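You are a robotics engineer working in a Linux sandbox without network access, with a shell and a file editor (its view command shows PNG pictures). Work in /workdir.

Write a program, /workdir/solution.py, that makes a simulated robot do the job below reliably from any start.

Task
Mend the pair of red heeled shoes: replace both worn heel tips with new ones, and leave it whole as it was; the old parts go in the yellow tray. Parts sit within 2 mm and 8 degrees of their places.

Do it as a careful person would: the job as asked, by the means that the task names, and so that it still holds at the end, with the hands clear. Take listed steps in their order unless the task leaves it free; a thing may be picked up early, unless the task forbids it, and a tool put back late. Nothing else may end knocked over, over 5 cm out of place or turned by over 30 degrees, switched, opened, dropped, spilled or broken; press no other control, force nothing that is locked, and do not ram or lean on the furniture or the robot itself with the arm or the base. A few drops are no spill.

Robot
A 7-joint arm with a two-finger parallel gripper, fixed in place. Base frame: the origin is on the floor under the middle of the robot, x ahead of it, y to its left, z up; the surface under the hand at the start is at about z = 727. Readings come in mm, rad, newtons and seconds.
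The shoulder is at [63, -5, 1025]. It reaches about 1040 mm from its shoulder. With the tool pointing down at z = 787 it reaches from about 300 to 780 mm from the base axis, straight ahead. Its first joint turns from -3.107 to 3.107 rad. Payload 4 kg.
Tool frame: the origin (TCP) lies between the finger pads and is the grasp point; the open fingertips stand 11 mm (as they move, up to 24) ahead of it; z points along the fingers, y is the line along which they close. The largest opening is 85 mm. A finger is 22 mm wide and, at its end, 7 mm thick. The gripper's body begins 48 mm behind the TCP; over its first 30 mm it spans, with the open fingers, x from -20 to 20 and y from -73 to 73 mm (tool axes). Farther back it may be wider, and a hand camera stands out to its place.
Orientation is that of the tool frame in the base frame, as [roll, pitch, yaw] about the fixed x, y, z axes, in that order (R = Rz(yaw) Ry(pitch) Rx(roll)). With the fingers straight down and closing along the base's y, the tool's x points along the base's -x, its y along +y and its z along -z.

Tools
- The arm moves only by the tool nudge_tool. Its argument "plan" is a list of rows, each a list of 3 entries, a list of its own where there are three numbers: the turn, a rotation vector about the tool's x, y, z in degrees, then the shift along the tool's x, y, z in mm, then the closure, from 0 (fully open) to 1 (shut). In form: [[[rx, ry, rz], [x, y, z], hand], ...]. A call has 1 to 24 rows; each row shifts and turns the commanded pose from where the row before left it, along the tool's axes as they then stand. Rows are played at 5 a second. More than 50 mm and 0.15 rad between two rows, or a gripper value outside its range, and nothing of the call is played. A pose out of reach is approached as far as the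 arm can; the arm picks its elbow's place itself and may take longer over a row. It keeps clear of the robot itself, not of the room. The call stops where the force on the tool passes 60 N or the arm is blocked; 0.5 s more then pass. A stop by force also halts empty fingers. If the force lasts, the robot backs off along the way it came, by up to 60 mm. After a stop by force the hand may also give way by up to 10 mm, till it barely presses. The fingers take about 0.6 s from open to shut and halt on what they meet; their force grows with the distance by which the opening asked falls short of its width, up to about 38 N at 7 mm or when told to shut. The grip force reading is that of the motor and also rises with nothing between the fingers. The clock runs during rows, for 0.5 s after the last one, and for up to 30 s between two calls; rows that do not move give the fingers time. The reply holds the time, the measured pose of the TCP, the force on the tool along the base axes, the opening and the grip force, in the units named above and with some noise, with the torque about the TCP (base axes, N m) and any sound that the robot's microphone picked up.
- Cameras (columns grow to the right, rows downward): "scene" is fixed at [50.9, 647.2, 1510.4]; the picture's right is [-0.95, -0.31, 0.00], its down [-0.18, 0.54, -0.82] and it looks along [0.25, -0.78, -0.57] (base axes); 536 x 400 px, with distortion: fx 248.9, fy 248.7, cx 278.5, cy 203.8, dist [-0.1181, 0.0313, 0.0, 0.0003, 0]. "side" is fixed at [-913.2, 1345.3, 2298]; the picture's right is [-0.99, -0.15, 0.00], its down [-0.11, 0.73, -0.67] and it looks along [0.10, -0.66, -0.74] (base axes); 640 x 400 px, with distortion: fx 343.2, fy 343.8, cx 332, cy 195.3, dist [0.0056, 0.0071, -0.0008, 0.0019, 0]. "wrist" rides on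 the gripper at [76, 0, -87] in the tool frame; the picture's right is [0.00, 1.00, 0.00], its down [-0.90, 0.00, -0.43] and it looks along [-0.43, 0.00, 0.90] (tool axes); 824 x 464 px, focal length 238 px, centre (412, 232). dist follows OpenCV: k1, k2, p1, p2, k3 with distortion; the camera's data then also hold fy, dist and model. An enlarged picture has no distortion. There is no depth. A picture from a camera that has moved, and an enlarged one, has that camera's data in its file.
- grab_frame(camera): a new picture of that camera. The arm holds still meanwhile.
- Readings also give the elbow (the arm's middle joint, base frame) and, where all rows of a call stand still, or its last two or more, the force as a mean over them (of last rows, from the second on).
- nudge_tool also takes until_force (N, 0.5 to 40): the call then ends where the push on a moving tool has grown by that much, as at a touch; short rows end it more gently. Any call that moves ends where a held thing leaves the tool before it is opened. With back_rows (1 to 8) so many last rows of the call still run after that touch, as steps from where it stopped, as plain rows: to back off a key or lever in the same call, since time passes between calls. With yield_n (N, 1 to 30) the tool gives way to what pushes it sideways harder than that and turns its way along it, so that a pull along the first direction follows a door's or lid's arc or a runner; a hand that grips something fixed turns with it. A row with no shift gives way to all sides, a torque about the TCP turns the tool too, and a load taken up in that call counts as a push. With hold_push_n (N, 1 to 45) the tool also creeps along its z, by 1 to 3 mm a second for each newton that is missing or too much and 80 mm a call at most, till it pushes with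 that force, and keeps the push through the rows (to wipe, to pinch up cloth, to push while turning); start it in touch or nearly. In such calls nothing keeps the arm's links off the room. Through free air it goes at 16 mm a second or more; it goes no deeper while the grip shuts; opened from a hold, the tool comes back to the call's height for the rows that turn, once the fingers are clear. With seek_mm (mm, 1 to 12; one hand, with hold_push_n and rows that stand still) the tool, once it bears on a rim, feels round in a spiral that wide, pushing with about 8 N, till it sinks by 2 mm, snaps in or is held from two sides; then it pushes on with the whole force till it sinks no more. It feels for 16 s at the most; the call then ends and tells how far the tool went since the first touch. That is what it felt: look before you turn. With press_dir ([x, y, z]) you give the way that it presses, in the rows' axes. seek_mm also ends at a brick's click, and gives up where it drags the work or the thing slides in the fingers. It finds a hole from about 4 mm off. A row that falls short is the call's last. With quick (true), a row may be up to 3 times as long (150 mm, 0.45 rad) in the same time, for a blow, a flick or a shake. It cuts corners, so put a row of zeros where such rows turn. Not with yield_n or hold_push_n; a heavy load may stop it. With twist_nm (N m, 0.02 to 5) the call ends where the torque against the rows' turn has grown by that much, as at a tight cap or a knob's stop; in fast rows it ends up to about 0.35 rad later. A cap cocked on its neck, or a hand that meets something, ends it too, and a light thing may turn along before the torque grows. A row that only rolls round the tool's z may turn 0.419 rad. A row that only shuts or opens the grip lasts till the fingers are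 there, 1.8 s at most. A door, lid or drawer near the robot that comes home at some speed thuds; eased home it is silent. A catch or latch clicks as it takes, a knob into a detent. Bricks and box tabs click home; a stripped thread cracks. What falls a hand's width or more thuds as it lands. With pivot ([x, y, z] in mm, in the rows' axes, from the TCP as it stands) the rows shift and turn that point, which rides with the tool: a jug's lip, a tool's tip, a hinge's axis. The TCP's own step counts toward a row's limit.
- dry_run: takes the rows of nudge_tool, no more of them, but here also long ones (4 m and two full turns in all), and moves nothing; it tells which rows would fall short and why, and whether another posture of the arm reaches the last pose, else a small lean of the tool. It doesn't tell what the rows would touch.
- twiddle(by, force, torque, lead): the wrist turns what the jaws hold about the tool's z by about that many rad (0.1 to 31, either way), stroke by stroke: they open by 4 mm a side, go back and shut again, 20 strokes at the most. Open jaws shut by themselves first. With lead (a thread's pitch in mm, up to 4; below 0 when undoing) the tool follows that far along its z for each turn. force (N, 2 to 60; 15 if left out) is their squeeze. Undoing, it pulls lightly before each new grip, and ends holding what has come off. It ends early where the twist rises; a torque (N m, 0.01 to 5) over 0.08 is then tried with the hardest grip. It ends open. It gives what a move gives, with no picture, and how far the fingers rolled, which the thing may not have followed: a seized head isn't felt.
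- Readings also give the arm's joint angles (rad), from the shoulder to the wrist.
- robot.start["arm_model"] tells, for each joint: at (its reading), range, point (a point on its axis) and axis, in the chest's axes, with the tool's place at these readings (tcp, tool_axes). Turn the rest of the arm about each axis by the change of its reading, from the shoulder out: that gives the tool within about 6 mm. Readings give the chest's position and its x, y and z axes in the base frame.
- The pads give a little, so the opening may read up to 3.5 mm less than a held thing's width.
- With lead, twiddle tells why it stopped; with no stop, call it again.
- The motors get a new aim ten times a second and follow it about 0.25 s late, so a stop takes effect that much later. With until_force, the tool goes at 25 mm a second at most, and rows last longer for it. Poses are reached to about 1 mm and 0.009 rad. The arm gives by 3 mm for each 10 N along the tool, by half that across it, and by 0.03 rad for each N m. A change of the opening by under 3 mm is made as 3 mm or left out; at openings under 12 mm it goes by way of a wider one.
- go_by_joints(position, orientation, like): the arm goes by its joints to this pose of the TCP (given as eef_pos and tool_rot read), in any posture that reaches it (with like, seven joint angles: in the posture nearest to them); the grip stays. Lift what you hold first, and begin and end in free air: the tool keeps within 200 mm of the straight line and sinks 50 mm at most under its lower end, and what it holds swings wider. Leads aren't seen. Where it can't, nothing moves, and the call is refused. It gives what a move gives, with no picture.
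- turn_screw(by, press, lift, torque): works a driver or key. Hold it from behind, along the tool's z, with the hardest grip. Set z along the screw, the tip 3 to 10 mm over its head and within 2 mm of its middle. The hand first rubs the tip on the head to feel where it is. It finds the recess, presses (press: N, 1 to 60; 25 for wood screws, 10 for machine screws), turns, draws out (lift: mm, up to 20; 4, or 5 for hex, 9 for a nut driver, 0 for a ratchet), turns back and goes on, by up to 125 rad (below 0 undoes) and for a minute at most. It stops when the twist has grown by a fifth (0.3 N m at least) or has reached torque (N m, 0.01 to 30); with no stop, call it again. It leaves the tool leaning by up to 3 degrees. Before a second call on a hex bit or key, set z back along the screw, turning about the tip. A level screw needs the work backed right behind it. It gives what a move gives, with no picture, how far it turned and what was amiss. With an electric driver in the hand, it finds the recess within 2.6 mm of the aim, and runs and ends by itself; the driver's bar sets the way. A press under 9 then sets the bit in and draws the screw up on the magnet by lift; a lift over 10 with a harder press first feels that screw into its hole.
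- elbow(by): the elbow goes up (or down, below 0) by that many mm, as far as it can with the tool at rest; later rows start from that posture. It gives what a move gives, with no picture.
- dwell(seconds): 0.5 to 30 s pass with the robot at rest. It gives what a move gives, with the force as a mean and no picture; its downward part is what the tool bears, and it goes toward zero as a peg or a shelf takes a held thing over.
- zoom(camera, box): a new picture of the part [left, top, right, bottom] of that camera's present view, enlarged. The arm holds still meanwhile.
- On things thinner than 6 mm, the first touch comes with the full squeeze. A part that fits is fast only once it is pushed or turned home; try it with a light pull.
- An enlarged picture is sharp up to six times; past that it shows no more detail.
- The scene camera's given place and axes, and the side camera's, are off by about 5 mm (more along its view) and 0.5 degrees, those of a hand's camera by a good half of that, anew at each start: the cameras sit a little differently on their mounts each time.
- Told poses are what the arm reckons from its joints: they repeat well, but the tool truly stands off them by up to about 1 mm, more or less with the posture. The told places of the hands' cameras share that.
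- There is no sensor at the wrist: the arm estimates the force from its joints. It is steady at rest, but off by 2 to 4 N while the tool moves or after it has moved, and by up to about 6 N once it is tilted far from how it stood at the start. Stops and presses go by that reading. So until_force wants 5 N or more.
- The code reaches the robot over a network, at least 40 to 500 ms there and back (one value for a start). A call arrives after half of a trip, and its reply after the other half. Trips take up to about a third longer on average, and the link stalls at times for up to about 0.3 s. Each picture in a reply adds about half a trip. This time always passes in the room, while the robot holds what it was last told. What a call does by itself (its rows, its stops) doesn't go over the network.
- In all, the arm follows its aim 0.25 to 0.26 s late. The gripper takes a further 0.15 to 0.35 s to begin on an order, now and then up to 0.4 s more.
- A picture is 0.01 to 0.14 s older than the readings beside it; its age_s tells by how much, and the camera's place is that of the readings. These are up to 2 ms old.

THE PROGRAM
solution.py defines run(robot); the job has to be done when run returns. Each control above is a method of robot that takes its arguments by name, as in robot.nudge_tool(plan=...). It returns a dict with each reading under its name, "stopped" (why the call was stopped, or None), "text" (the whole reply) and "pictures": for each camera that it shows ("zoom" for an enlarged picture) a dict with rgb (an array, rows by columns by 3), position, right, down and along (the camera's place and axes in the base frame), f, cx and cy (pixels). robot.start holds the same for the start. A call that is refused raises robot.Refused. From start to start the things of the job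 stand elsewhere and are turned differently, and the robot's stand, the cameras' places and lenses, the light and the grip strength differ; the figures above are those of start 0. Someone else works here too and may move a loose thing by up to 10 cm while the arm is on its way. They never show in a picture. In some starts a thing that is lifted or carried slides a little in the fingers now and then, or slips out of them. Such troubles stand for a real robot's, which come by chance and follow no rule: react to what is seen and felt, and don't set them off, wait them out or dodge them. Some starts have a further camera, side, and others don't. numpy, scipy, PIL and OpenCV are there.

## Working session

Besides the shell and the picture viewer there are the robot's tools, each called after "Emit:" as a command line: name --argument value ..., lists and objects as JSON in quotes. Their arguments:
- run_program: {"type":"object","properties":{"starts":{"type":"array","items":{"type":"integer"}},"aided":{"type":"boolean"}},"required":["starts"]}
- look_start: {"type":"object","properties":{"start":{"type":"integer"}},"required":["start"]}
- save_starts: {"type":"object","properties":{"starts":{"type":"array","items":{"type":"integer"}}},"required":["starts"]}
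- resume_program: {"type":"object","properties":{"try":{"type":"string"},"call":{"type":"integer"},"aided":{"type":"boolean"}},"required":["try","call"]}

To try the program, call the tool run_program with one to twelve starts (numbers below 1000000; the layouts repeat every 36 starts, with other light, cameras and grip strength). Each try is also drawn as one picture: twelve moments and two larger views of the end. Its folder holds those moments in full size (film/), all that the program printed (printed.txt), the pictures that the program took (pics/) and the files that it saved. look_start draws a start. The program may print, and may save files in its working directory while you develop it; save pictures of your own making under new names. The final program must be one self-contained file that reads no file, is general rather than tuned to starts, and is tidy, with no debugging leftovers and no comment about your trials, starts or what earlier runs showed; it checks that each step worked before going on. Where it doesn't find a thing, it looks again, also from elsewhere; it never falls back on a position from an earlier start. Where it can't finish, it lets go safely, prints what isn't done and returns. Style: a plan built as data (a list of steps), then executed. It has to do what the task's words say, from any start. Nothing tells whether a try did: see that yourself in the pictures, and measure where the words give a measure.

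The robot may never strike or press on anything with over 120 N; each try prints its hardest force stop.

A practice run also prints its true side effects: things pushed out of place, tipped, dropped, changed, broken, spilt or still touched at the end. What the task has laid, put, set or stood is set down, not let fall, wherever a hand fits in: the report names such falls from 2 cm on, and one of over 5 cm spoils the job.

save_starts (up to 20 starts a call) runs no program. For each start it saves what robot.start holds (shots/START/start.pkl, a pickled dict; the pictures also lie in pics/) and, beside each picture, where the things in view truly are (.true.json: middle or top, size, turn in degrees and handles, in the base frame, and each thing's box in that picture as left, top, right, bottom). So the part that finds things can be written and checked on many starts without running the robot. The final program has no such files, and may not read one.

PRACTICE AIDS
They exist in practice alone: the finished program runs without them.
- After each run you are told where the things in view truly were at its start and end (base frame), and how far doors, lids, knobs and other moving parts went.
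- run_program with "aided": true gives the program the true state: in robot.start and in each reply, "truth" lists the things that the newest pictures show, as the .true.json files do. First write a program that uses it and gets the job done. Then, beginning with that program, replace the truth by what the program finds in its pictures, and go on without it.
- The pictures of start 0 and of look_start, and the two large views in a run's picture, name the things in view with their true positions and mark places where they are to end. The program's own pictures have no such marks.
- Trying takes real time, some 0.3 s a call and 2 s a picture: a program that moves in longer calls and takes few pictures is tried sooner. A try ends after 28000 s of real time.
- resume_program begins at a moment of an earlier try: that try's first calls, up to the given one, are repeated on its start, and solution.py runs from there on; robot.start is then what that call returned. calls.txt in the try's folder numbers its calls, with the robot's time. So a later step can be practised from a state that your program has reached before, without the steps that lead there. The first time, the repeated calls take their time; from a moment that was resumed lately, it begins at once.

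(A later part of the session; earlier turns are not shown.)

```bash
cd /workdir && sed -n 1,280p src/g_job.py
```

```text
# ---------------------------------------------------------------- the job

MODELS = {WORN: worn_tip_edges, NEW: new_tip_edges}
HANDICAP = {WORN: 0.13, NEW: 0.0}  # an outline without ribs is more easily met by chance
LOOKOUTS = [(70, 200), (-65, 0), (140, 170), (70, -200), (-40, 220), (-40, -220), (140, -170), (60, 0), (60, -360),
            (-40, 450), (140, 290)]
FREE_OPENING = 56.0


class Job:
    """The steps of the repair, and what is known so far about the things on the bench."""

    def __init__(self, robot):
        self.arm = Arm(robot)
        self.eye = Eye(robot, self.arm)
        self.sketches = {kind: Sketches(model) for kind, model in MODELS.items()}
        self.bench = self.tray = self.held = self.lost_at = self.pale = None
        self.seats, self.heels, self.clicked = {}, {}, set()
        self.loose = []
        self.failed = []  # tool poses at which gripping or setting down went amiss

    # -------- moving about

    def room(self, without=None, with_tips=True):
        others = [(tip.frame, TIP) for tip in self.loose if with_tips and tip is not without]
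        others += [(self.seats[side], TIP) for side, state in self.heels.items() if state != BARE and side != without]
        return Room(self.bench, others + ([] if self.tray is None else [(self.tray.frame, TRAY)]))

    def planner(self, without=None):
        return Planner(self.arm, self.room(without), self.failed)

    def check_grip(self):
        if self.held and self.arm.width < self.held.width - 4:
            self.arm.grip()
            if self.arm.width < 5:
                kind, self.held, self.lost_at = self.held.kind, None, self.arm.tool[:3, 3]
                raise Mishap(f"a {kind} tip slipped out of the fingers")
            self.held.width = self.arm.width

    def check(self, arrived):
        """Raise a mishap if the held tip is gone or the arm did not get there."""
        reason = self.arm.stopped or "out of reach"
        self.check_grip()
        if not arrived:
            raise Mishap(f"the arm did not get through ({reason})")

    def rise(self):
        if self.arm.tool[2, 3] < self.bench[2, 3] + TRAVEL_HEIGHT - 10:
            self.arm.through(self.planner().way_up(self.arm.tool)[1:])
            self.check(not self.arm.stopped)

    def swing(self, goal):
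        """Go to a pose in free air, with the elbow raised first if it would come near a wall."""
        for _ in range(3):
            if not is_near(self.arm.tool, goal, 3, 0.025):
                if self.bench is not None and not self.planner().elbow_is_clear(self.arm.foresee(self.arm.way_to(goal))):
                    self.arm.move_elbow(self.arm.elbow_sag())
                self.arm.play(self.arm.way_to(goal))
                self.check(not self.arm.stopped)
        self.check(is_near(self.arm.tool, goal, 3, 0.025))

    def unwind(self):
        """Bend the wrist downward again: on the spot if there is room, else over the front of the bench."""
        if self.room().clearance(self.arm.unwinding(), self.arm.width) < 6:
            self.arm.line(pose(apply(self.bench, (-70, 130, TRAVEL_HEIGHT)), self.arm.aim[:3, :3]))
            self.check(not self.arm.stopped)
        self.arm.play(self.arm.unwinding())
        self.check(not self.arm.stopped)

    def off_the_walls(self, tool):
        """The pose, drawn back to where the hand and the elbow have room for a turn."""
        x, y, z = apply(inverse(self.bench), tool[:3, 3])
        return self.arm.nearest(pose(apply(self.bench, (min(x, 60), max(y, -240), z)), tool[:3, :3]))

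    def travel(self, goal):
        """Go over everything to a pose at travel height."""
        self.rise()
        if self.arm.is_wound():
            self.unwind()
        if self.arm.elbow_sag() > 80:
            self.arm.move_elbow(self.arm.elbow_sag() - 15)
        if self.arm.elbow_sag() > 80 or self.arm.faces_away() and not self.held:
            self.stretch()
        if abs(self.arm.turn_to(goal)) > 0.3:
            for stop in (self.off_the_walls(self.arm.tool), self.off_the_walls(goal)):
                if not is_near(stop, self.arm.tool, 5, 0.3):
                    self.swing(stop)
        self.swing(goal)

    def stretch(self):
        """High up and away from the bench, bring the arm back into its usual posture."""
        bearing = self.arm.posture(self.bench @ pose(axes=DOWN))[0]
        place = self.arm.shoulder * (1, 1, 0) + 380 * rot(bearing * Z) @ X + (self.bench[2, 3] + 340) * Z
        self.arm.line(pose(place, self.arm.aim[:3, :3]))
        self.check(not self.arm.stopped)
        with contextlib.suppress(self.arm.robot.Refused):
            self.arm.regain_posture(pose(place, hand_axes(bearing)))
        self.check(not self.arm.stopped)

    def approach(self, tool):
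        """Go to the last stop before this pose."""
        way = self.planner().way_up(tool)[:2:-1]
        self.travel(way[0])
        self.check(self.arm.through(way[1:]))

    def turn_for(self, goal):
        """Turn the held tip the way that this pose needs it while it is still low over the bench."""
        if abs(self.arm.turn_to(goal)) > 0.4:
            self.check(self.arm.play(self.planner().low_turn(goal, self.held)))

    def carry(self, goal):
        """Take the held tip over everything to this pose, in a single move unless the hand has to turn."""
        planner = self.planner()
        poses = planner.way_over(self.arm.aim, goal)
        if abs(self.arm.turn_to(goal)) > 0.5 or not planner.can_follow(poses):
            self.travel(planner.overhead(goal))
            poses = straight([self.arm.aim, goal], 40)
        self.check(self.arm.play(poses))

    def look_from(self, x, y):
        """Bring the camera over this point of the bench, or as near as the arm gets."""
        place = apply(self.bench, (min(x, 150) - 76, max(y, -360), TRAVEL_HEIGHT))
        self.travel(self.arm.nearest(pose(place, hand_axes(heading(self.bench)))))

    # -------- looking

    def find_shoes(self):
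        """Look round for the two heels, then measure them from close by."""
        self.arm.open_to(FREE_OPENING)
        for bearing in (0.15, 0.8, -0.6, 1.4, -1.2):
            out = rot(bearing * Z) @ X
            place = self.arm.shoulder * (1, 1, 0) + 330 * out + (BENCH_HEIGHT + 370) * Z
            self.swing(pose(place, hand_axes(bearing, 0.4 * np.cross(out, Z))))
            self.eye.calibrate()
            for guess in bench_guesses(self.eye.whole(), 3):
                seats = {side: seat_of(guess, side) for side in (LEFT, RIGHT)}
                view = self.eye.close_up([seat[:3, 3] for seat in seats.values()], 32)
                seats = {side: find_upright(view, plate_edges, seat, 8, 0.16) for side, seat in seats.items()}
                if min(agreement(view, plate_edges, seat) for seat in seats.values()) > 0.5:
                    if self.measure_shoes(bench_under(seats)):
                        return
                    break
        raise Trouble("the shoes are not in sight")

    def measure_shoes(self, bench):
        views = {LEFT: [], RIGHT: []}
        seats = {side: seat_of(bench, side) for side in views}
        for y, height in ((0, 280), (60, TRAVEL_HEIGHT), (-60, TRAVEL_HEIGHT)):
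            self.swing(self.arm.nearest(pose(apply(bench, (-50, y, height)), hand_axes(heading(bench)))))
            for side, seat in seats.items():
                views[side].append(self.eye.close_up(seat[:3, 3], 30))
                seats[side] = find_upright(views[side][-1], plate_edges, seat, 4, 0.08)
                if agreement(views[side][-1], plate_edges, seats[side]) < 0.62:
                    return False
        self.seats = {side: fit(views[side], plate_edges, seat, UPRIGHT, (1.5, 1, 0.7)) for side, seat in seats.items()}
        self.bench = bench_under(self.seats)
        self.seats = {side: seat_of(self.bench, side) for side in views}
        self.pale = min(face_tone(views[side][-1], seat) for side, seat in self.seats.items())
        self.heels = {side: self.read_heel(side, views[side][-1])[0] for side in views}
        return True

    def read_heel(self, side, view=None):
        """What is on a heel, and the pose of the tip that is there or belongs there."""
        seat = self.seats[side]
        view = view or self.eye.close_up(seat[:3, 3], 32)
        bare = find_upright(view, bare_heel_edges, seat, 3, 0, 1.5)
        if min(hole.mean() for hole in np.split(support(view, bare_heel_edges, bare, (MARK,))[1], 2)) > 0.5:
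            return BARE, bare
        _, tip = scan(view, new_tip_edges, shifted(seat, 5 * Z), lattice((X, Y, Z), (1, 1, 6), 1.0))
        tip = fit([view], new_tip_edges, tip, (2, 2, 4, 0.03, 0.03, 0.1), (1.5, 1, 0.7, 0.5))
        if agreement(view, new_tip_edges, tip, (MARK,)) > 0.6:
            return NEW, tip
        if face_tone(view, seat) > self.pale - 0.3:
            return WORN, seat
        raise Mishap("the picture does not show what is on the heel")

    def inspect_heel(self, side):
        self.look_from(35, side * HEEL_GAP / 2)
        self.heels[side], tip = self.read_heel(side)
        return tip

    def locate_tray(self):
        """Find the tray, look at it from straight above, and return that picture."""
        last = (20, -200) if self.tray is None else apply(inverse(self.bench), self.tray.frame[:3, 3])[:2]
        for spot in [last] + sorted(LOOKOUTS, key=lambda other: np.linalg.norm(np.subtract(other, last))):
            for _ in range(3):
                self.look_from(*spot)
                view = self.eye.whole()
                tray = find_tray(view, Room(self.bench))
                if tray is None:
                    break
                spot, before = apply(inverse(self.bench), tray.frame[:3, 3])[:2], spot
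                if tray.share > 0.7 and np.linalg.norm(spot - before) < 30:
                    self.tray = tray
                    return view
        raise Trouble("the yellow tray is not in sight")

    def is_scrapped(self, tip):
        return tip.kind == WORN and is_over(self.tray, tip.frame[:3, 3])

    def examine(self, kind, point, least=0.6, expected=()):
        """Take a close picture of this point; returns the tip of this kind that lies there, or None."""
        view = self.eye.close_up(point, 42)
        frame = find_tip(view, self.room(with_tips=False), self.sketches[kind], point, expected)
        found = Tip(kind, frame, likeness(view, MODELS[kind], frame) - HANDICAP[kind])
        lowest = apply(frame, TIP_HULL)[:, 2].min() - self.bench[2, 3]
        is_pale = face_tone(view, frame) > self.pale - 0.45
        off_the_rack = in_sight(frame[:3, 3] + 99 * Z, frame[:3, 3] - 99 * Z, self.bench, FIXTURES["stud rack"])
        if not (found.quality >= least and -8 < lowest < 32 and is_pale == (kind == WORN) and off_the_rack):
            return None
        sunk = max(TRAY_FLOOR * is_over(self.tray, frame[:3, 3]) - 0.5 - lowest, 0)
        found.frame = shifted(frame, sunk * (view.eye - frame[:3, 3]) / (view.eye[2] - frame[2, 3]))
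        self.loose = [tip for tip in self.loose if apart(tip.frame, frame)[0] > 16] + [found]
        return found

    def examine_again(self, tip, least):
        self.loose = [other for other in self.loose if other is not tip]
        return self.examine(tip.kind, apply(tip.frame, Sketches.MIDDLE), least, [tip.frame])

    def tips_in_view(self, view, kind, least, wanted):
        """Examine the likely spots of one picture in turn, and yield the tips that are found."""
        seen = []
        for score, point in tip_spots(view, Room(self.bench), kind):
            if score > least and wanted(point) and all(np.linalg.norm(point - other) > 22 for other in seen):
                tip = self.examine(kind, point)
                if tip:
                    seen.append(tip.frame[:3, 3])
                    yield tip

    def search(self, kind, count):
        """Go over the bench for so many tips of this kind that are still to be dealt with, first quickly, then with care."""
        def wanted(point):
            return (np.linalg.norm(point - apply(self.bench, (*spot, 0))) < 260
                    and all(np.linalg.norm(point - tip.frame[:3, 3]) > 22 for tip in found))

        known = [tip.frame[:3, 3] for tip in reversed(self.loose) if tip.kind == kind and not self.is_scrapped(tip)]
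        hints = [self.planner().lookout(pose(point)) for point in [self.lost_at] + known if point is not None]
        self.loose, found = [tip for tip in self.loose if tip.kind != kind or self.is_scrapped(tip)], []
        for (least, sure), spot in itertools.product(((0.28, 0.69), (0.14, 0.6)), hints + LOOKOUTS):
            self.look_from(*spot)
            for glimpse in itertools.filterfalse(self.is_scrapped, list(self.tips_in_view(self.eye.whole(), kind, least, wanted))):
                self.look_from(*self.planner().lookout(glimpse.frame))
                found = [tip for tip in found + [self.examine_again(glimpse, sure)] if tip in self.loose]
                if len(found) == count:
                    return found
        if not found:
            raise Trouble(f"no loose {kind} tip is in sight")
        return found

    def measure_held(self):
        """Look how the tip sits in the fingers now."""
        view = self.eye.close_up(apply(self.arm.tool @ inverse(self.held.grasp), Sketches.MIDDLE), 30)
        tool = self.eye.tool_of(view)
        frame, quality = find_held(view, MODELS[self.held.kind], tool, tool @ inverse(self.held.grasp))
        if quality < 0.5:
            return False
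        self.held.grasp, self.held.width = inverse(frame) @ tool, self.arm.width
        return True

    def count_in_tray(self, most):
        view = self.locate_tray()
        self.loose = [tip for tip in self.loose if tip.kind != WORN]
        return len(list(itertools.islice(self.tips_in_view(view, WORN, 0.15, lambda p: is_over(self.tray, p)), most)))

    # -------- handling

    def close_on(self, kind, frame, tool, width):
        """Move in from the last stop and grip a tip where it has this width."""
        opening = self.arm.width
        self.failed.append(tool)
        self.check(self.arm.through(self.planner().way_up(tool)[3:1:-1]))
        self.arm.feel(tool, 9)
        if apart(self.arm.tool, tool)[0] > 2.5:
            raise Mishap("the fingers met something on the way in")
        self.arm.grip()
        if not 5 < self.arm.width < width + 3:
            self.arm.open_to(opening)
            raise Mishap("the fingers did not close on the tip")
        self.failed.pop()
        self.held = Hold(kind, inverse(frame) @ self.arm.tool, self.arm.width)
```

```bash
cd /workdir && sed -n 281,520p src/g_job.py
```

```text
    def pick_up(self, tip, seat=None):
        """Grip a loose tip, after a last look at it from just above, and carry it away from the bench's edges."""
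        for slack in (1, 1.6, 2.5):
            planned, choice = tip.frame, self.planner(tip).grasp_for(tip.frame, seat)
            if choice.tool is None:
                raise Trouble(f"the fingers have no room round the {tip.kind} tip")
            if not is_near(self.arm.tool, choice.tool, 45, 0.15):
                self.rise()
                self.arm.set_opening(choice.opening)
                self.approach(choice.tool)
            self.lost_at = planned[:3, 3]
            tip = self.examine_again(tip, 0.5)
            if tip and is_near(tip.frame, planned, 4 * slack, 0.15 * slack):
                break
            if not tip or tip.quality < 0.69:
                raise Mishap("the tip is no longer where it lay")
        else:
            raise Mishap("the tip's pose stays uncertain")
        tools = [blend(choice.tool, tip.frame @ inverse(planned) @ choice.tool, share) for share in (1, 0.7, 0.35)]
        tool = next((tool for tool in tools if self.room(tip).clearance([tool], choice.opening) > -0.4), choice.tool)
        self.arm.open_to(choice.opening)
        self.close_on(tip.kind, tip.frame, tool, choice.width)
        self.loose.remove(tip)
        self.lost_at = None
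        self.check(self.arm.through(self.planner().way_inland(self.held), 30))
        self.measure_held()

    def set_down(self, choice):
        """From the last stop, lower the held tip onto its place, let go and leave."""
        def lowest():
            return apply(choice.tool @ inverse(self.held.grasp), TIP_HULL)[:, 2].min()

        planned = lowest()
        self.measure_held()
        tool = shifted(choice.tool, max(planned - lowest(), 0) * Z)
        self.check(self.arm.line(self.planner().way_up(tool)[2]))
        self.arm.feel(shifted(tool, -Z), 8)
        self.check_grip()
        if apart(self.arm.tool, tool)[0] > 12:
            self.failed.append(tool)
            self.arm.line(self.planner().way_up(tool)[3])
            raise Mishap("the tip met something on the way down")
        self.loose.append(Tip(self.held.kind, self.arm.tool @ inverse(self.held.grasp)))
        self.held = None
        self.arm.open_to(choice.opening)
        self.rise()

    def lay_aside(self, seat=None):
        """Lay the held tip on an open part of the bench, as near to tread up as can be."""
        planner = self.planner()
        choice = planner.place_on_bench(self.held, self.tray, seat)
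        if choice.tool is None:
            raise Trouble("there is no room to lay the tip down")
        last_stop = planner.way_up(choice.tool)[3]
        stops = planner.low_way(last_stop, self.held)
        if stops:
            self.check(self.arm.through(stops))
        else:
            self.turn_for(last_stop)
            self.carry(last_stop)
        self.set_down(choice)

    def pull_off(self, side):
        """Grip the worn tip on a heel and pull it straight up."""
        seat = self.seats[side]
        choice = self.planner(side).grasp_to_pull(seat)
        if choice.tool is None:
            raise Trouble("the heel is out of reach")
        self.arm.set_opening(choice.opening)
        self.approach(choice.tool)
        self.close_on(WORN, seat, choice.tool, choice.width)
        pulled = self.arm.tug()
        if not pulled and self.arm.width > 5:
            self.arm.move_elbow(-120)  # with the elbow out, the shoulder has more force to spare
            pulled = self.arm.tug()
        if not pulled or self.arm.width < 5:
            self.held, self.lost_at = None, seat[:3, 3]
            self.arm.open_to(FREE_OPENING)
            self.inspect_heel(side)
            raise Mishap("the worn tip did not come off in the fingers")
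        self.heels[side] = BARE

    def put_in_tray(self):
        taken = [tip.frame for tip in self.loose if is_over(self.tray, tip.frame[:3, 3])]
        for trusted in (False, False, True):
            choice = self.planner().place_in_tray(self.tray.frame, self.held, taken)
            if choice.tool is None:
                raise Trouble("the tray is out of reach")
            self.carry(self.planner().way_up(choice.tool)[3])
            if trusted or tray_misfit(self.eye.whole(), self.tray) < 0.13:
                break
            self.locate_tray()
        self.set_down(choice)

    def take_new_tip(self, seat):
        """Get a new tip into the fingers so that it can go on this seat."""
        for _ in range(6):
            if self.held and self.held.kind == NEW and self.planner().can_seat(seat, self.held.grasp, self.held.width):
                return
            if self.held:
                self.lay_aside(seat)
            tips = self.find_new_tips()
            costs = [self.planner(tip).grasp_for(tip.frame, seat, False).cost + 50 * max(0.78 - tip.quality, 0) for tip in tips]
            self.pick_up(tips[np.argmin(costs)], seat)
        raise Mishap("the new tip does not sit right in the fingers")

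    def insert(self, side):
        """Put the held tip's pins into the heel's holes, push it home and let go; after a miss, measure the heel anew."""
        seat = self.seats[side]
        self.turn_for(seat @ self.held.grasp)
        for _ in range(3):
            if not self.measure_held() or not self.planner().can_seat(seat, self.held.grasp, self.held.width):
                break
            home = seat @ self.held.grasp
            self.carry(shifted(home, 16 * Z))
            self.arm.seek(-Z, 40, 4)
            self.check_grip()
            self.note_click(side)
            if side in self.clicked or self.arm.tool[2, 3] - home[2, 3] < 9:
                self.held, self.heels[side] = None, NEW
                self.arm.open_to(self.arm.width + 12)
                return
            self.carry(shifted(home, 50 * Z - 35 * unit(home[:3, 0] * (1, 1, 0))))
            self.heels[side], seat = self.read_heel(side)
            if self.heels[side] != BARE:
                break
        self.lay_aside(seat)
        raise Mishap("the new tip did not go into the heel")

    def note_click(self, side):
        if any("snap" in sound or "click" in sound for sound in self.arm.sounds):
            self.clicked.add(side)

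    def press_home(self, side):
        """Press on the tread with shut fingers."""
        choice = self.planner(side).pose_to_press(self.seats[side])
        if choice.tool is None:
            raise Trouble("the heel is out of reach")
        self.arm.grip()
        self.approach(choice.tool)
        self.arm.line(shifted(choice.tool, -2 * Z), 4, until_force=7)
        self.arm.press(30, 50)
        self.note_click(side)
        self.rise()

    # -------- steps

    def find_new_tips(self):
        return self.search(NEW, sum(state != NEW for state in self.heels.values()))

    def remove_worn_tip(self, side):
        if self.tray is None:
            self.locate_tray()
        if self.heels[side] == WORN and not self.held:
            self.pull_off(side)
        self.scrap_worn_tips()

    def scrap_worn_tips(self):
        """See to it that every worn tip that is off its heel lies in the tray."""
        due = sum(state != WORN for state in self.heels.values())
        if self.held and self.held.kind == NEW:
            self.lay_aside()
        while self.held or self.count_in_tray(due) < due:
            if not self.held:
                self.pick_up(*self.search(WORN, 1))
            self.put_in_tray()

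    def fit_new_tip(self, side):
        if not self.held:
            self.inspect_heel(side)
        if self.heels[side] == WORN:
            self.remove_worn_tip(side)
        if self.heels[side] == BARE:
            self.take_new_tip(self.seats[side])
            self.insert(side)
        tip = self.inspect_heel(side)
        if self.heels[side] == NEW and (side not in self.clicked or tip[2, 3] - self.seats[side][2, 3] > 1.0):
            self.press_home(side)
            tip = self.inspect_heel(side)
        if self.heels[side] != NEW or apart(tip, self.seats[side])[0] > 2.2:
            self.clicked.discard(side)
            self.lost_at = tip[:3, 3]
            raise Mishap("the new tip does not sit on the heel")

    def empty_hand(self):
        """Lay down what a step that failed has left in the fingers, at worst on whatever is below them."""
        if self.held:
            try:
                self.lay_aside()
            except (Mishap, Trouble, self.arm.robot.Refused):
                self.arm.feel(shifted(self.arm.tool, (self.bench[2, 3] - self.arm.tool[2, 3]) * Z), 8)
                self.held = None
                self.arm.open_to(self.arm.width + 12)

    def clear_hand(self):
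        self.rise()
        self.arm.set_opening(FREE_OPENING)
        self.travel(self.arm.nearest(pose(apply(self.bench, (-70, 0, 280)), hand_axes(heading(self.bench)))))


PLAN = [
    ("find the shoes", Job.find_shoes, ()),
    ("find the new tips", Job.find_new_tips, ()),
    ("move the left worn tip to the tray", Job.remove_worn_tip, (LEFT,)),
    ("move the right worn tip to the tray", Job.remove_worn_tip, (RIGHT,)),
    ("fit a new tip on the left heel", Job.fit_new_tip, (LEFT,)),
    ("fit a new tip on the right heel", Job.fit_new_tip, (RIGHT,)),
    ("see that the worn tips are still in the tray", Job.scrap_worn_tips, ()),
    ("let go of anything that is still held", Job.empty_hand, ()),
    ("take the hand clear", Job.clear_hand, ()),
]
ATTEMPTS = 8


def attempt(job, step, arguments):
    """Do a step, trying again after mishaps; returns why it is not done, or None."""
    for _ in range(ATTEMPTS):
        try:
            step(job, *arguments)
            return None
        except (Mishap, job.arm.robot.Refused) as mishap:
            reason = str(mishap)
            print(f"Trying again: {reason}.")
        except Trouble as trouble:
            return str(trouble)
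    return reason


def run(robot):
    job = Job(robot)
    undone = []
    for name, step, arguments in PLAN:
        reason = attempt(job, step, arguments)
        if reason:
            undone.append(f"Not done: {name} ({reason}).")
        if job.bench is None:
            break
    print("\n".join(undone) or "Both heels have new tips, and the worn ones are in the yellow tray.")
```

```bash
cd /workdir && ls runs | tail -14; cat lg; W=200 ./lg 053_start106 | grep -n -B25 -A10 "did not come off" | cut -c1-220
```

```text
051_start99
052_start102
053_start105
053_start106
053_start107
053_start108
053_start109
053_start110
053_start111
053_start112
053_start113
053_start114
053_start115
053_start116
#!/bin/bash
# condensed log: lg run [from-pattern]
cut -c1-${W:-170} /workdir/runs/$1/log.txt | sed -n "/${2:-find_shoes}/,\$p" | grep -v "look_closely\|search ->\|examine.*-> Tip\|measure_held -> True\|! None \[\]\|pick_up\|set_down\|locate_tray\|! stopped in row 3: it sank\|close_on" | sed 's/  */ /g'
1- 0 0.0 find_shoes
2- 15 17.2 read_heel 1 view -> (worn, <[ 0. 52. 149.8] [0. 0. 0.]>)
3- 15 17.2 read_heel -1 view -> (worn, <[ 0. -52. 149.8] [0. 0. 0.]>)
4- 15 17.2 measure_shoes <[-1.5 -0.3 0.6] [ 0. 0. -0.]> -> True
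5- 15 17.2 bench [618.8 97.2 723.2] 3.9 (<[ 0. 52. 149.8] [0. 0. 0.]>, <[ 0. -52. 149.8] [0. 0. 0.]>) {1: 'worn', -1: 'worn'} pale 4.965328216552734 mount [2.8 0.7 1.1]
6- 15 17.2 search new 2
7- 18 20.6 find_tip <[-70.8 83.8 19.4] [ -0. -0. -142.]> agree 0.87 tone 4.18
8- 19 20.6 find_tip <[ 25.7 288.1 18.8] [ 0. 0. -65.]> agree 0.96 tone 4.35
9- 21 24.2 find_tip <[-70.1 83.7 19.2] [ -2. 3. -142.]> agree 0.97 tone 4.33
10- 23 26.6 find_tip <[ 25.8 287.7 19.5] [ 0. 0. -65.]> agree 0.96 tone 4.36
11- 23 26.6 remove_worn_tip 1
12- 25 30.5 tray <[ 22. -200. 0.] [0. 0. 0.]> 1.0 0.51646674
13- 25 30.5 pull_off 1
14- 25 30.5 grasp_to_pull 5.12 46.00 <[ 1. 52. 165.6] [180. -5. 0.]> [ 1. 0. 15.8] lean 5 yaw 0 0.0s
15- 25 30.5 approach <[ 1. 52. 165.6] [180. -5. 0.]>
16- 30 40.7 held [-2.5 0.2 15.6] [-0.1 5. 0.2] w 33.9
17- 32 43.4 ! stopped in row 3: the held thing left the tool; the commanded pose is now the measured one [] F [-1.2 -0.4 -0.9] w 0.0 <[ 0.7 52.3 194.5] [180. -5. -0.]> aim z -12.90 
18- 32 43.4 TUG False peak 23.5 dist 576 [0.01, 0.76, -0.48, 1.35, 0.4, 1.04, -0.49]
19- 36 48.5 read_heel 1 -> (worn, <[ 0. 52. 149.8] [0. 0. 0.]>)
20:## Trying again: the worn tip did not come off in the fingers.
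21- 36 48.5 remove_worn_tip 1
22- 36 48.5 pull_off 1
23- 36 48.5 grasp_to_pull 5.12 46.00 <[ 1. 52. 165.6] [180. -5. 0.]> [ 1. 0. 15.8] lean 5 yaw 0 0.0s
24- 36 48.5 approach <[ 1. 52. 165.6] [180. -5. 0.]>
25- 41 56.0 held [-2.5 0.2 15.5] [0. 5.1 0.1] w 33.9
26- 42 57.4 ! None ['heard: pop'] F [-1. -1.2 -0.6] w 33.9 <[ 1.4 52. 182.2] [180. -5. -0.]> aim z -16.80 
27- 42 57.4 TUG True peak 0.6 dist 576 [0.01, 0.76, -0.47, 1.35, 0.4, 1.04, -0.49]
28- 42 57.4 put_in_tray
29- 42 57.4 place_in_tray 0.08 45.90 <[ -5.7 -200.4 41.3] [180. 0. 0.]> 0.0s
30- 44 60.4 tray_misfit 0.01
```

Emit:
run_program --starts '[117,118,119,120,121,122,123,124,125,126,127,128]'

```text
start 117: the program ran to its end; ended at 181 s after 114 calls; force stops 0; side effects: none; picture: runs/054_start117/film.png
truly, at the start (base frame, mm): black heel tip middle [206.0, 376.0, 733.0], turned -26.0 degrees; black heel tip middle [159.0, 600.0, 733.0], turned 111.0 degrees; worn heel tip middle [357.0, 352.0, 862.0], turned 51.0 degrees; worn heel tip middle [277.0, 418.0, 862.0], turned 51.0 degrees; scrap top [485.0, 276.0, 726.0], turned -39.0 degrees
truly, at the end (base frame, mm): black heel tip middle [357.0, 353.0, 862.0], turned 51.0 degrees; black heel tip middle [277.0, 419.0, 863.0], turned 51.0 degrees; worn heel tip middle [500.0, 295.0, 737.0], turned 51.0 degrees; worn heel tip middle [462.0, 249.0, 737.0], turned 51.0 degrees; scrap top [485.0, 276.0, 726.0], turned -39.0 degrees; yellow tray middle [485.0, 276.0, 736.0], turned -39.0 degrees; blue centre cleat middle [37.0, 544.0, 741.0], turned -39.0 degrees; short orange stud middle [1.0, 573.0, 742.0], turned -39.0 degrees
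Both heels have new tips, and the worn ones are in the yellow tray.

start 118: the program ran to its end; ended at 261 s after 136 calls; force stops 0; side effects: none; picture: runs/054_start118/film.png
truly, at the start (base frame, mm): black heel tip middle [495.0, 87.0, 737.0], turned -102.0 degrees; black heel tip middle [589.0, 222.0, 739.0], turned 80.0 degrees; worn heel tip middle [555.0, 51.0, 868.0], turned -1.0 degrees; worn heel tip middle [557.0, 155.0, 868.0], turned -1.0 degrees; scrap top [574.0, -98.0, 732.0], turned -91.0 degrees; yellow tray middle [574.0, -98.0, 742.0], turned -91.0 degrees
truly, at the end (base frame, mm): black heel tip middle [555.0, 51.0, 868.0], turned -1.0 degrees; black heel tip middle [557.0, 155.0, 868.0], turned -1.0 degrees; worn heel tip middle [604.0, -98.0, 742.0], turned -1.0 degrees; worn heel tip middle [544.0, -97.0, 742.0], turned -1.0 degrees; scrap top [574.0, -98.0, 732.0], turned -91.0 degrees; yellow tray middle [574.0, -98.0, 742.0], turned -91.0 degrees; blue centre cleat middle [507.0, 421.0, 747.0], turned -91.0 degrees; short orange stud middle [507.0, 467.0, 748.0], turned -91.0 degrees
Both heels have new tips, and the worn ones are in the yellow tray.

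start 119: the program ran to its end; ended at 258 s after 139 calls; force stops 0; side effects: none; picture: runs/054_start119/film.png
truly, at the start (base frame, mm): black heel tip middle [577.0, 321.0, 745.0], turned -58.0 degrees; black heel tip middle [600.0, 108.0, 746.0], turned -155.0 degrees; worn heel tip middle [662.0, 93.0, 875.0], turned 6.0 degrees; worn heel tip middle [652.0, 196.0, 875.0], turned 6.0 degrees; scrap top [699.0, -53.0, 740.0], turned -84.0 degrees
truly, at the end (base frame, mm): black heel tip middle [653.0, 196.0, 875.0], turned 6.0 degrees; black heel tip middle [663.0, 93.0, 875.0], turned 6.0 degrees; worn heel tip middle [729.0, -51.0, 750.0], turned 6.0 degrees; worn heel tip middle [668.0, -57.0, 750.0], turned 5.0 degrees; scrap top [699.0, -53.0, 740.0], turned -84.0 degrees; yellow tray middle [699.0, -53.0, 750.0], turned -84.0 degrees; blue centre cleat middle [570.0, 454.0, 754.0], turned -84.0 degrees; short orange stud middle [566.0, 500.0, 756.0], turned -84.0 degrees
Both heels have new tips, and the worn ones are in the yellow tray.

start 120: the program ran to its end; ended at 215 s after 119 calls; force stops 0; side effects: none; picture: runs/054_start120/film.png
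truly, at the start (base frame, mm): black heel tip middle [549.0, 24.0, 748.0], turned -140.0 degrees; black heel tip middle [531.0, 111.0, 749.0], turned 100.0 degrees; worn heel tip middle [609.0, -19.0, 879.0], turned 0.0 degrees; worn heel tip middle [609.0, 85.0, 879.0], turned 0.0 degrees; scrap top [633.0, -167.0, 743.0], turned -90.0 degrees; blue centre cleat middle [551.0, 349.0, 758.0], turned -90.0 degrees; short orange stud middle [551.0, 395.0, 759.0], turned -90.0 degrees; short orange stud middle [550.0, 441.0, 759.0], turned -90.0 degrees; short orange stud middle [550.0, 487.0, 759.0], turned -90.0 degrees; short orange stud middle [550.0, 533.0, 759.0], turned -90.0 degrees
truly, at the end (base frame, mm): black heel tip middle [610.0, -19.0, 879.0], turned 0.0 degrees; black heel tip middle [609.0, 85.0, 879.0], turned 0.0 degrees; worn heel tip middle [662.0, -167.0, 753.0], turned 0.0 degrees; worn heel tip middle [600.0, -167.0, 753.0], turned 1.0 degrees; scrap top [633.0, -167.0, 743.0], turned -90.0 degrees; yellow tray middle [633.0, -167.0, 753.0], turned -90.0 degrees; blue centre cleat middle [551.0, 349.0, 758.0], turned -90.0 degrees; short orange stud middle [551.0, 395.0, 759.0], turned -90.0 degrees
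Both heels have new tips, and the worn ones are in the yellow tray.

start 121: the program ran to its end; ended at 203 s after 128 calls; force stops 0; side effects: none; picture: runs/054_start121/film.png
truly, at the start (base frame, mm): black heel tip middle [588.0, -279.0, 746.0], turned -156.0 degrees; black heel tip middle [606.0, -130.0, 746.0], turned -83.0 degrees; worn heel tip middle [350.0, -356.0, 876.0], turned -40.0 degrees; worn heel tip middle [417.0, -277.0, 876.0], turned -40.0 degrees; scrap top [272.0, -484.0, 740.0], turned -130.0 degrees; yellow tray middle [272.0, -484.0, 750.0], turned -130.0 degrees
truly, at the end (base frame, mm): black heel tip middle [417.0, -277.0, 876.0], turned -40.0 degrees; black heel tip middle [350.0, -357.0, 876.0], turned -40.0 degrees; worn heel tip middle [291.0, -500.0, 750.0], turned -40.0 degrees; worn heel tip middle [245.0, -461.0, 750.0], turned -40.0 degrees; scrap top [272.0, -484.0, 740.0], turned -130.0 degrees; yellow tray middle [272.0, -484.0, 750.0], turned -130.0 degrees; blue centre cleat middle [545.0, -39.0, 754.0], turned -130.0 degrees; short orange stud middle [575.0, -3.0, 756.0], turned -130.0 degrees
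Both heels have new tips, and the worn ones are in the yellow tray.

start 122: the program ran to its end; ended at 194 s after 134 calls; force stops 0; side effects: none; picture: runs/054_start122/film.png
truly, at the start (base frame, mm): black heel tip middle [598.0, 368.0, 745.0], turned -75.0 degrees; black heel tip middle [546.0, 51.0, 745.0], turned 39.0 degrees; worn heel tip middle [615.0, 72.0, 874.0], turned 3.0 degrees; worn heel tip middle [609.0, 176.0, 874.0], turned 3.0 degrees; scrap top [646.0, -75.0, 738.0], turned -87.0 degrees; yellow tray middle [646.0, -75.0, 748.0], turned -87.0 degrees
truly, at the end (base frame, mm): black heel tip middle [610.0, 176.0, 874.0], turned 3.0 degrees; black heel tip middle [616.0, 72.0, 874.0], turned 3.0 degrees; worn heel tip middle [675.0, -74.0, 749.0], turned 3.0 degrees; worn heel tip middle [617.0, -77.0, 749.0], turned 4.0 degrees; scrap top [646.0, -75.0, 738.0], turned -87.0 degrees; yellow tray middle [646.0, -75.0, 748.0], turned -87.0 degrees; blue centre cleat middle [539.0, 437.0, 753.0], turned -87.0 degrees; short orange stud middle [536.0, 483.0, 754.0], turned -87.0 degrees
Both heels have new tips, and the worn ones are in the yellow tray.

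start 123: the program ran to its end; ended at 186 s after 113 calls; force stops 0; side effects: none; picture: runs/054_start123/film.png
truly, at the start (base frame, mm): black heel tip middle [487.0, 156.0, 735.0], turned 114.0 degrees; black heel tip middle [604.0, 320.0, 736.0], turned -90.0 degrees; worn heel tip middle [574.0, 58.0, 864.0], turned 2.0 degrees; worn heel tip middle [571.0, 162.0, 864.0], turned 2.0 degrees; scrap top [602.0, -89.0, 728.0], turned -88.0 degrees; yellow tray middle [602.0, -89.0, 738.0], turned -88.0 degrees
truly, at the end (base frame, mm): black heel tip middle [575.0, 58.0, 864.0], turned 2.0 degrees; black heel tip middle [571.0, 162.0, 864.0], turned 2.0 degrees; worn heel tip middle [630.0, -87.0, 739.0], turned 2.0 degrees; worn heel tip middle [572.0, -90.0, 739.0], turned 2.0 degrees; scrap top [602.0, -89.0, 728.0], turned -88.0 degrees; yellow tray middle [602.0, -89.0, 738.0], turned -88.0 degrees; blue centre cleat middle [505.0, 425.0, 743.0], turned -88.0 degrees; short orange stud middle [504.0, 471.0, 744.0], turned -88.0 degrees
Both heels have new tips, and the worn ones are in the yellow tray.

start 124: the program ran to its end; ended at 155 s after 117 calls; force stops 0; side effects: none; picture: runs/054_start124/film.png
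truly, at the start (base frame, mm): black heel tip middle [695.0, 135.0, 744.0], turned 53.0 degrees; black heel tip middle [596.0, 228.0, 744.0], turned -168.0 degrees; worn heel tip middle [539.0, -69.0, 873.0], turned -6.0 degrees; worn heel tip middle [550.0, 35.0, 873.0], turned -6.0 degrees; scrap top [545.0, -218.0, 737.0], turned -96.0 degrees; blue centre cleat middle [524.0, 304.0, 752.0], turned -96.0 degrees; short orange stud middle [528.0, 350.0, 753.0], turned -96.0 degrees
truly, at the end (base frame, mm): black heel tip middle [539.0, -69.0, 874.0], turned -6.0 degrees; black heel tip middle [551.0, 35.0, 873.0], turned -6.0 degrees; worn heel tip middle [575.0, -221.0, 748.0], turned -6.0 degrees; worn heel tip middle [516.0, -214.0, 748.0], turned -6.0 degrees; scrap top [545.0, -218.0, 737.0], turned -96.0 degrees; yellow tray middle [545.0, -218.0, 747.0], turned -96.0 degrees; blue centre cleat middle [524.0, 304.0, 752.0], turned -96.0 degrees; short orange stud middle [528.0, 350.0, 753.0], turned -96.0 degrees
Both heels have new tips, and the worn ones are in the yellow tray.

start 125: the program ran to its end; ended at 271 s after 144 calls; force stops 0; side effects: none; picture: runs/054_start125/film.png
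truly, at the start (base frame, mm): black heel tip middle [471.0, 276.0, 746.0], turned -8.0 degrees; black heel tip middle [437.0, 509.0, 747.0], turned -10.0 degrees; worn heel tip middle [616.0, 309.0, 876.0], turned 83.0 degrees; worn heel tip middle [513.0, 322.0, 876.0], turned 83.0 degrees; scrap top [765.0, 314.0, 740.0], turned -7.0 degrees; blue centre cleat middle [243.0, 298.0, 755.0], turned -7.0 degrees; short orange stud middle [197.0, 304.0, 756.0], turned -7.0 degrees; short orange stud middle [151.0, 309.0, 756.0], turned -7.0 degrees; short orange stud middle [106.0, 315.0, 756.0], turned -7.0 degrees; short orange stud middle [60.0, 320.0, 756.0], turned -7.0 degrees
truly, at the end (base frame, mm): black heel tip middle [513.0, 322.0, 876.0], turned 83.0 degrees; black heel tip middle [616.0, 310.0, 876.0], turned 83.0 degrees; worn heel tip middle [776.0, 348.0, 751.0], turned 173.0 degrees; worn heel tip middle [769.0, 277.0, 750.0], turned 172.0 degrees; scrap top [765.0, 314.0, 740.0], turned -7.0 degrees; yellow tray middle [765.0, 314.0, 750.0], turned -7.0 degrees; blue centre cleat middle [243.0, 298.0, 755.0], turned -7.0 degrees; short orange stud middle [197.0, 304.0, 756.0], turned -7.0 degrees
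Both heels have new tips, and the worn ones are in the yellow tray.

start 126: the program ran to its end; ended at 186 s after 115 calls; force stops 0; side effects: none; picture: runs/054_start126/film.png
truly, at the start (base frame, mm): black heel tip middle [588.0, 143.0, 735.0], turned 162.0 degrees; black heel tip middle [561.0, -88.0, 735.0], turned -130.0 degrees; worn heel tip middle [632.0, -109.0, 864.0], turned -7.0 degrees; worn heel tip middle [644.0, -6.0, 864.0], turned -7.0 degrees; scrap top [637.0, -258.0, 729.0], turned -97.0 degrees; blue centre cleat middle [619.0, 264.0, 743.0], turned -97.0 degrees; short orange stud middle [624.0, 310.0, 745.0], turned -97.0 degrees; short orange stud middle [630.0, 355.0, 745.0], turned -97.0 degrees
truly, at the end (base frame, mm): black heel tip middle [644.0, -6.0, 865.0], turned -7.0 degrees; black heel tip middle [632.0, -109.0, 864.0], turned -7.0 degrees; worn heel tip middle [663.0, -261.0, 739.0], turned -7.0 degrees; worn heel tip middle [603.0, -254.0, 739.0], turned -7.0 degrees; scrap top [637.0, -258.0, 729.0], turned -97.0 degrees; yellow tray middle [637.0, -258.0, 739.0], turned -97.0 degrees; blue centre cleat middle [619.0, 264.0, 743.0], turned -97.0 degrees; short orange stud middle [624.0, 310.0, 745.0], turned -97.0 degrees
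Both heels have new tips, and the worn ones are in the yellow tray.

start 127: the program ran to its end; ended at 203 s after 112 calls; force stops 0; side effects: none; picture: runs/054_start127/film.png
truly, at the start (base frame, mm): black heel tip middle [575.0, 340.0, 734.0], turned -144.0 degrees; black heel tip middle [504.0, 311.0, 734.0], turned -83.0 degrees; worn heel tip middle [558.0, 13.0, 864.0], turned 2.0 degrees; worn heel tip middle [554.0, 117.0, 864.0], turned 2.0 degrees; scrap top [586.0, -134.0, 728.0], turned -88.0 degrees; yellow tray middle [586.0, -134.0, 738.0], turned -88.0 degrees
truly, at the end (base frame, mm): black heel tip middle [558.0, 13.0, 864.0], turned 2.0 degrees; black heel tip middle [554.0, 117.0, 864.0], turned 2.0 degrees; worn heel tip middle [615.0, -133.0, 738.0], turned 2.0 degrees; worn heel tip middle [555.0, -136.0, 738.0], turned 2.0 degrees; scrap top [586.0, -134.0, 728.0], turned -88.0 degrees; yellow tray middle [586.0, -134.0, 738.0], turned -88.0 degrees; blue centre cleat middle [488.0, 380.0, 742.0], turned -88.0 degrees; short orange stud middle [486.0, 426.0, 744.0], turned -88.0 degrees
Both heels have new tips, and the worn ones are in the yellow tray.

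start 128: the program ran to its end; ended at 160 s after 113 calls; force stops 0; side effects: none; picture: runs/054_start128/film.png
truly, at the start (base frame, mm): black heel tip middle [547.0, 173.0, 745.0], turned 172.0 degrees; black heel tip middle [529.0, 3.0, 745.0], turned 75.0 degrees; worn heel tip middle [602.0, 0.0, 875.0], turned 2.0 degrees; worn heel tip middle [598.0, 104.0, 875.0], turned 2.0 degrees; scrap top [629.0, -147.0, 739.0], turned -88.0 degrees; blue centre cleat middle [533.0, 366.0, 753.0], turned -88.0 degrees; short orange stud middle [531.0, 412.0, 755.0], turned -88.0 degrees
truly, at the end (base frame, mm): black heel tip middle [598.0, 104.0, 875.0], turned 2.0 degrees; black heel tip middle [602.0, 0.0, 875.0], turned 2.0 degrees; worn heel tip middle [658.0, -147.0, 749.0], turned 2.0 degrees; worn heel tip middle [597.0, -148.0, 749.0], turned 2.0 degrees; scrap top [629.0, -147.0, 739.0], turned -88.0 degrees; yellow tray middle [629.0, -147.0, 749.0], turned -88.0 degrees; blue centre cleat middle [533.0, 366.0, 753.0], turned -88.0 degrees; short orange stud middle [531.0, 412.0, 755.0], turned -88.0 degrees
Both heels have new tips, and the worn ones are in the yellow tray.
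```

View /workdir/runs/054_start125/film.png

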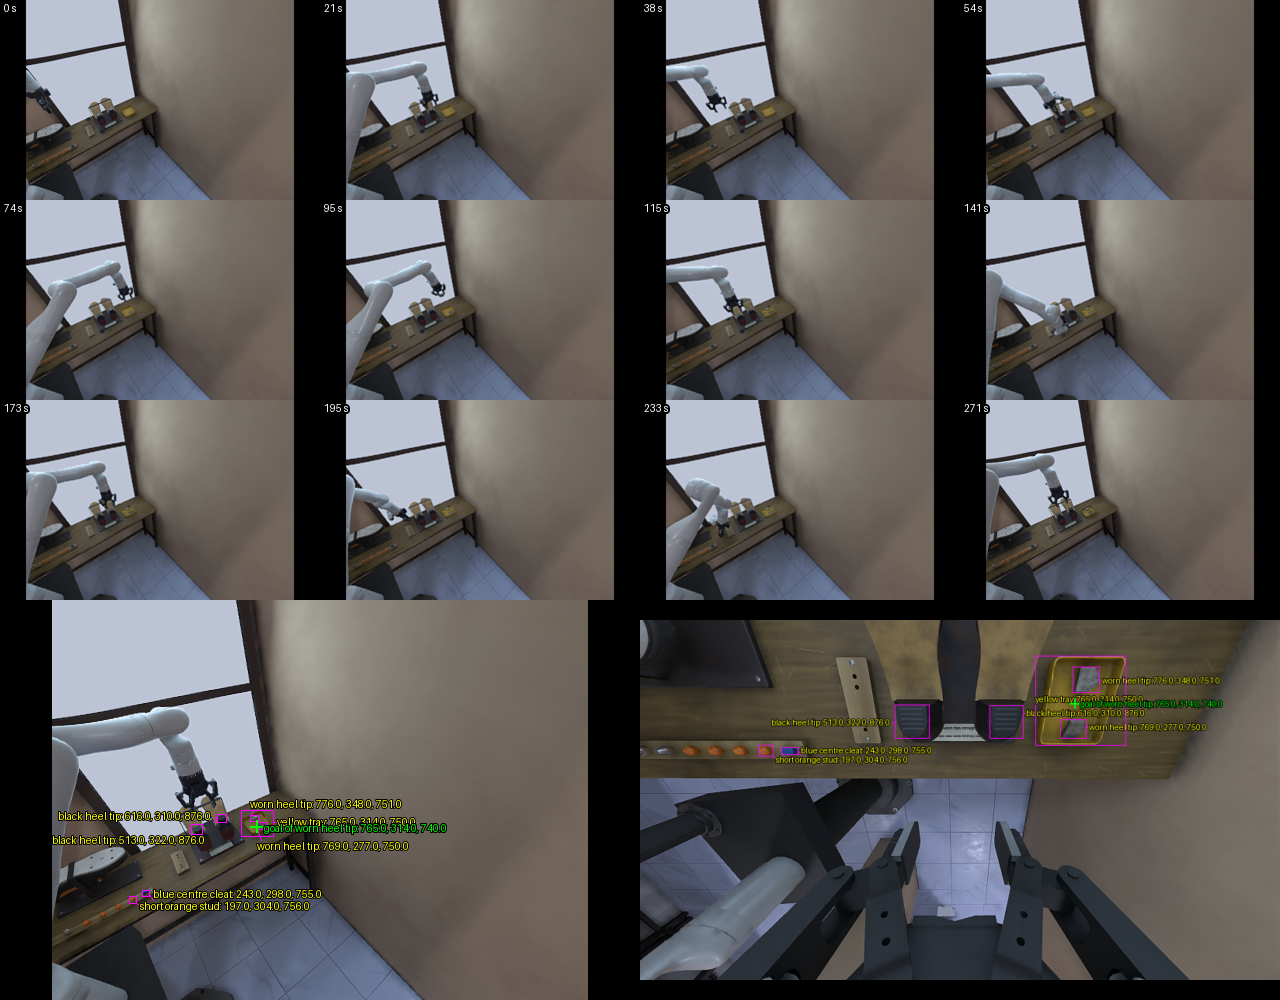

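```bash
cd /workdir && ./sm 054; cat build.sh; awk 'length>120 {print FILENAME": "FNR": "length}' src/*.py | wc -l; awk 'length>120 {print FILENAME": "FNR": "length}' src/*.py; python -m pyflakes --version; python -m pycodestyle --version; cat dev/ed.py
```

```text
117 snap 2 thud 0 press 0 lay 0 stretch 0 elbow 0 short 0 maxF 2.2 z ['150.7', '149.7'] misfit 0.02 held []
118 snap 2 thud 0 press 1 lay 0 stretch 0 elbow 0 short 0 maxF 52.5 z ['151.7', '149.1', '149.6'] misfit 0.01 held []
119 snap 2 thud 0 press 0 lay 1 stretch 1 elbow 1 short 1 maxF 22.4 z ['149.8', '149.8'] misfit 0.01 held []
120 snap 2 thud 0 press 0 lay 0 stretch 0 elbow 0 short 0 maxF 20.6 z ['149.5', '149.3'] misfit 0.02 held []
121 snap 2 thud 0 press 1 lay 0 stretch 0 elbow 0 short 0 maxF 33.7 z ['151.', '149.4', '150.'] misfit 0.03 held []
122 snap 2 thud 0 press 1 lay 0 stretch 0 elbow 0 short 0 maxF 30.4 z ['150.2', '153.7', '150.'] misfit 0.02 held [('1.51', '0.26', '0.86')]
123 snap 2 thud 0 press 0 lay 0 stretch 0 elbow 0 short 0 maxF 28.0 z ['149.4', '150.'] misfit 0.01 held []
124 snap 2 thud 0 press 0 lay 0 stretch 0 elbow 0 short 0 maxF 23.3 z ['149.8', '150.4'] misfit 0.01 held []
125 snap 2 thud 0 press 0 lay 1 stretch 0 elbow 1 short 1 maxF 20.0 z ['149.', '149.3'] misfit 0.03 held [('6.42', '0.05', '0.89'), ('4.18', '0.04', '0.87')]
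126 snap 2 thud 0 press 0 lay 0 stretch 0 elbow 0 short 0 maxF 23.0 z ['149.9', '149.4'] misfit 0.02 held []
127 snap 2 thud 0 press 0 lay 0 stretch 0 elbow 0 short 0 maxF 23.6 z ['150.1', '149.5'] misfit 0.01 held []
128 snap 2 thud 0 press 0 lay 0 stretch 0 elbow 0 short 0 maxF 22.8 z ['150.2', '150.6'] misfit 0.01 held []
#!/bin/bash
cd /workdir
if [ "$1" = final ]; then cat src/[a-z]_*.py > solution.py; else cat src/[a-z]_*.py dev/trace.py > solution.py; fi
python -c "import ast;ast.parse(open('solution.py').read())" && python -m pyflakes solution.py 2>/dev/null; wc -l solution.py
13
src/b_vision.py: 129: 122
src/d_space.py: 107: 123
src/e_robot.py: 127: 124
src/e_robot.py: 229: 122
src/f_plan.py: 26: 123
src/f_plan.py: 127: 125
src/f_plan.py: 152: 126
src/f_plan.py: 157: 127
src/g_job.py: 56: 121
src/g_job.py: 231: 125
src/g_job.py: 241: 131
src/g_job.py: 384: 128
src/g_job.py: 389: 122
def sub(f,a,b,n=1):
    f='/workdir/'+f; s=open(f).read(); assert s.count(a)==n,(f,a,s.count(a)); open(f,'w').write(s.replace(a,b))
def between(f,a,b,new):
    f='/workdir/'+f; s=open(f).read(); i=s.index(a); j=s.index(b,i) if b else len(s); open(f,'w').write(s[:i]+new+s[j:])
A,B,C,D,E,F,G=['src/'+n+'.py' for n in 'a_head b_vision c_find d_space e_robot f_plan g_job'.split()]
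python3.13: No module named pyflakes
python3.13: No module named pycodestyle
```

```bash
cd /workdir && W=200 ./lg 054_start118 | grep -n -B8 -A8 "52\.5\]" | cut -c1-200 | head -50; echo ------; W=200 ./lg 054_start119 | grep -n -B10 -A6 "stretch\|short" | cut -c1-200 | head -70
```

```text
------
71-102 172.3 held [-4.9 0.3 17.9] [ 0.1 -20. 0.1] w 32.5
72-102 172.3 way_inland 4 [-71.1 215. 48. ] [-71.1 215. 48. ] [ 60. 215. 48.]
73-104 176.5 find_held moved (0.28, 0.02) agree 0.80
74-104 176.5 held [-5. 0. 17.9] [ 0.7 -20.8 -0. ] w 32.5
75-104 176.5 lay_aside <[ 0. -52. 149.8] [0. 0. 0.]>
76-104 176.5 place_on_bench 3.47 44.50 <[-71. 240.8 36.5] [179. 21. 174.]> 0.2s
77-106 181.1 find_held moved (0.59, 0.01) agree 0.79
78-106 181.1 held [-4.6 -0.1 17.4] [ 0.5 -21.1 0.3] w 32.5
79-110 189.9 search new 1
80-111 191.0 ELBOW 233.84156506813952 [ 1.3 1.3 2. 1.4 -1.5 1.6 -3.1]
81:111 191.0 stretch
82-116 207.0 find_tip <[-58.9 239.2 19.7] [ 1. 2. 174.]> agree 0.97 tone 4.33
83-117 207.0 find_tip <[-58.9 239.2 20. ] [ 1. 2. 174.]> agree 0.97 tone 4.26
84-117 207.0 grasp_for 0.00 46.00 <[-59.4 239.6 35.8] [-178. -1. -96.]> [-0. 0. 15.9] lean 0 yaw 90 0.0s
85-117 207.0 approach <[-59.4 239.6 35.8] [-178. -1. -96.]>
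86-120 216.1 find_tip <[-59.8 240.1 19.7] [ 0. 0. 174.]> agree 0.92 tone 4.04
87-124 223.5 held [-0.3 -0.5 16.5] [ -0.3 -0.1 -90.1] w 32.5
```

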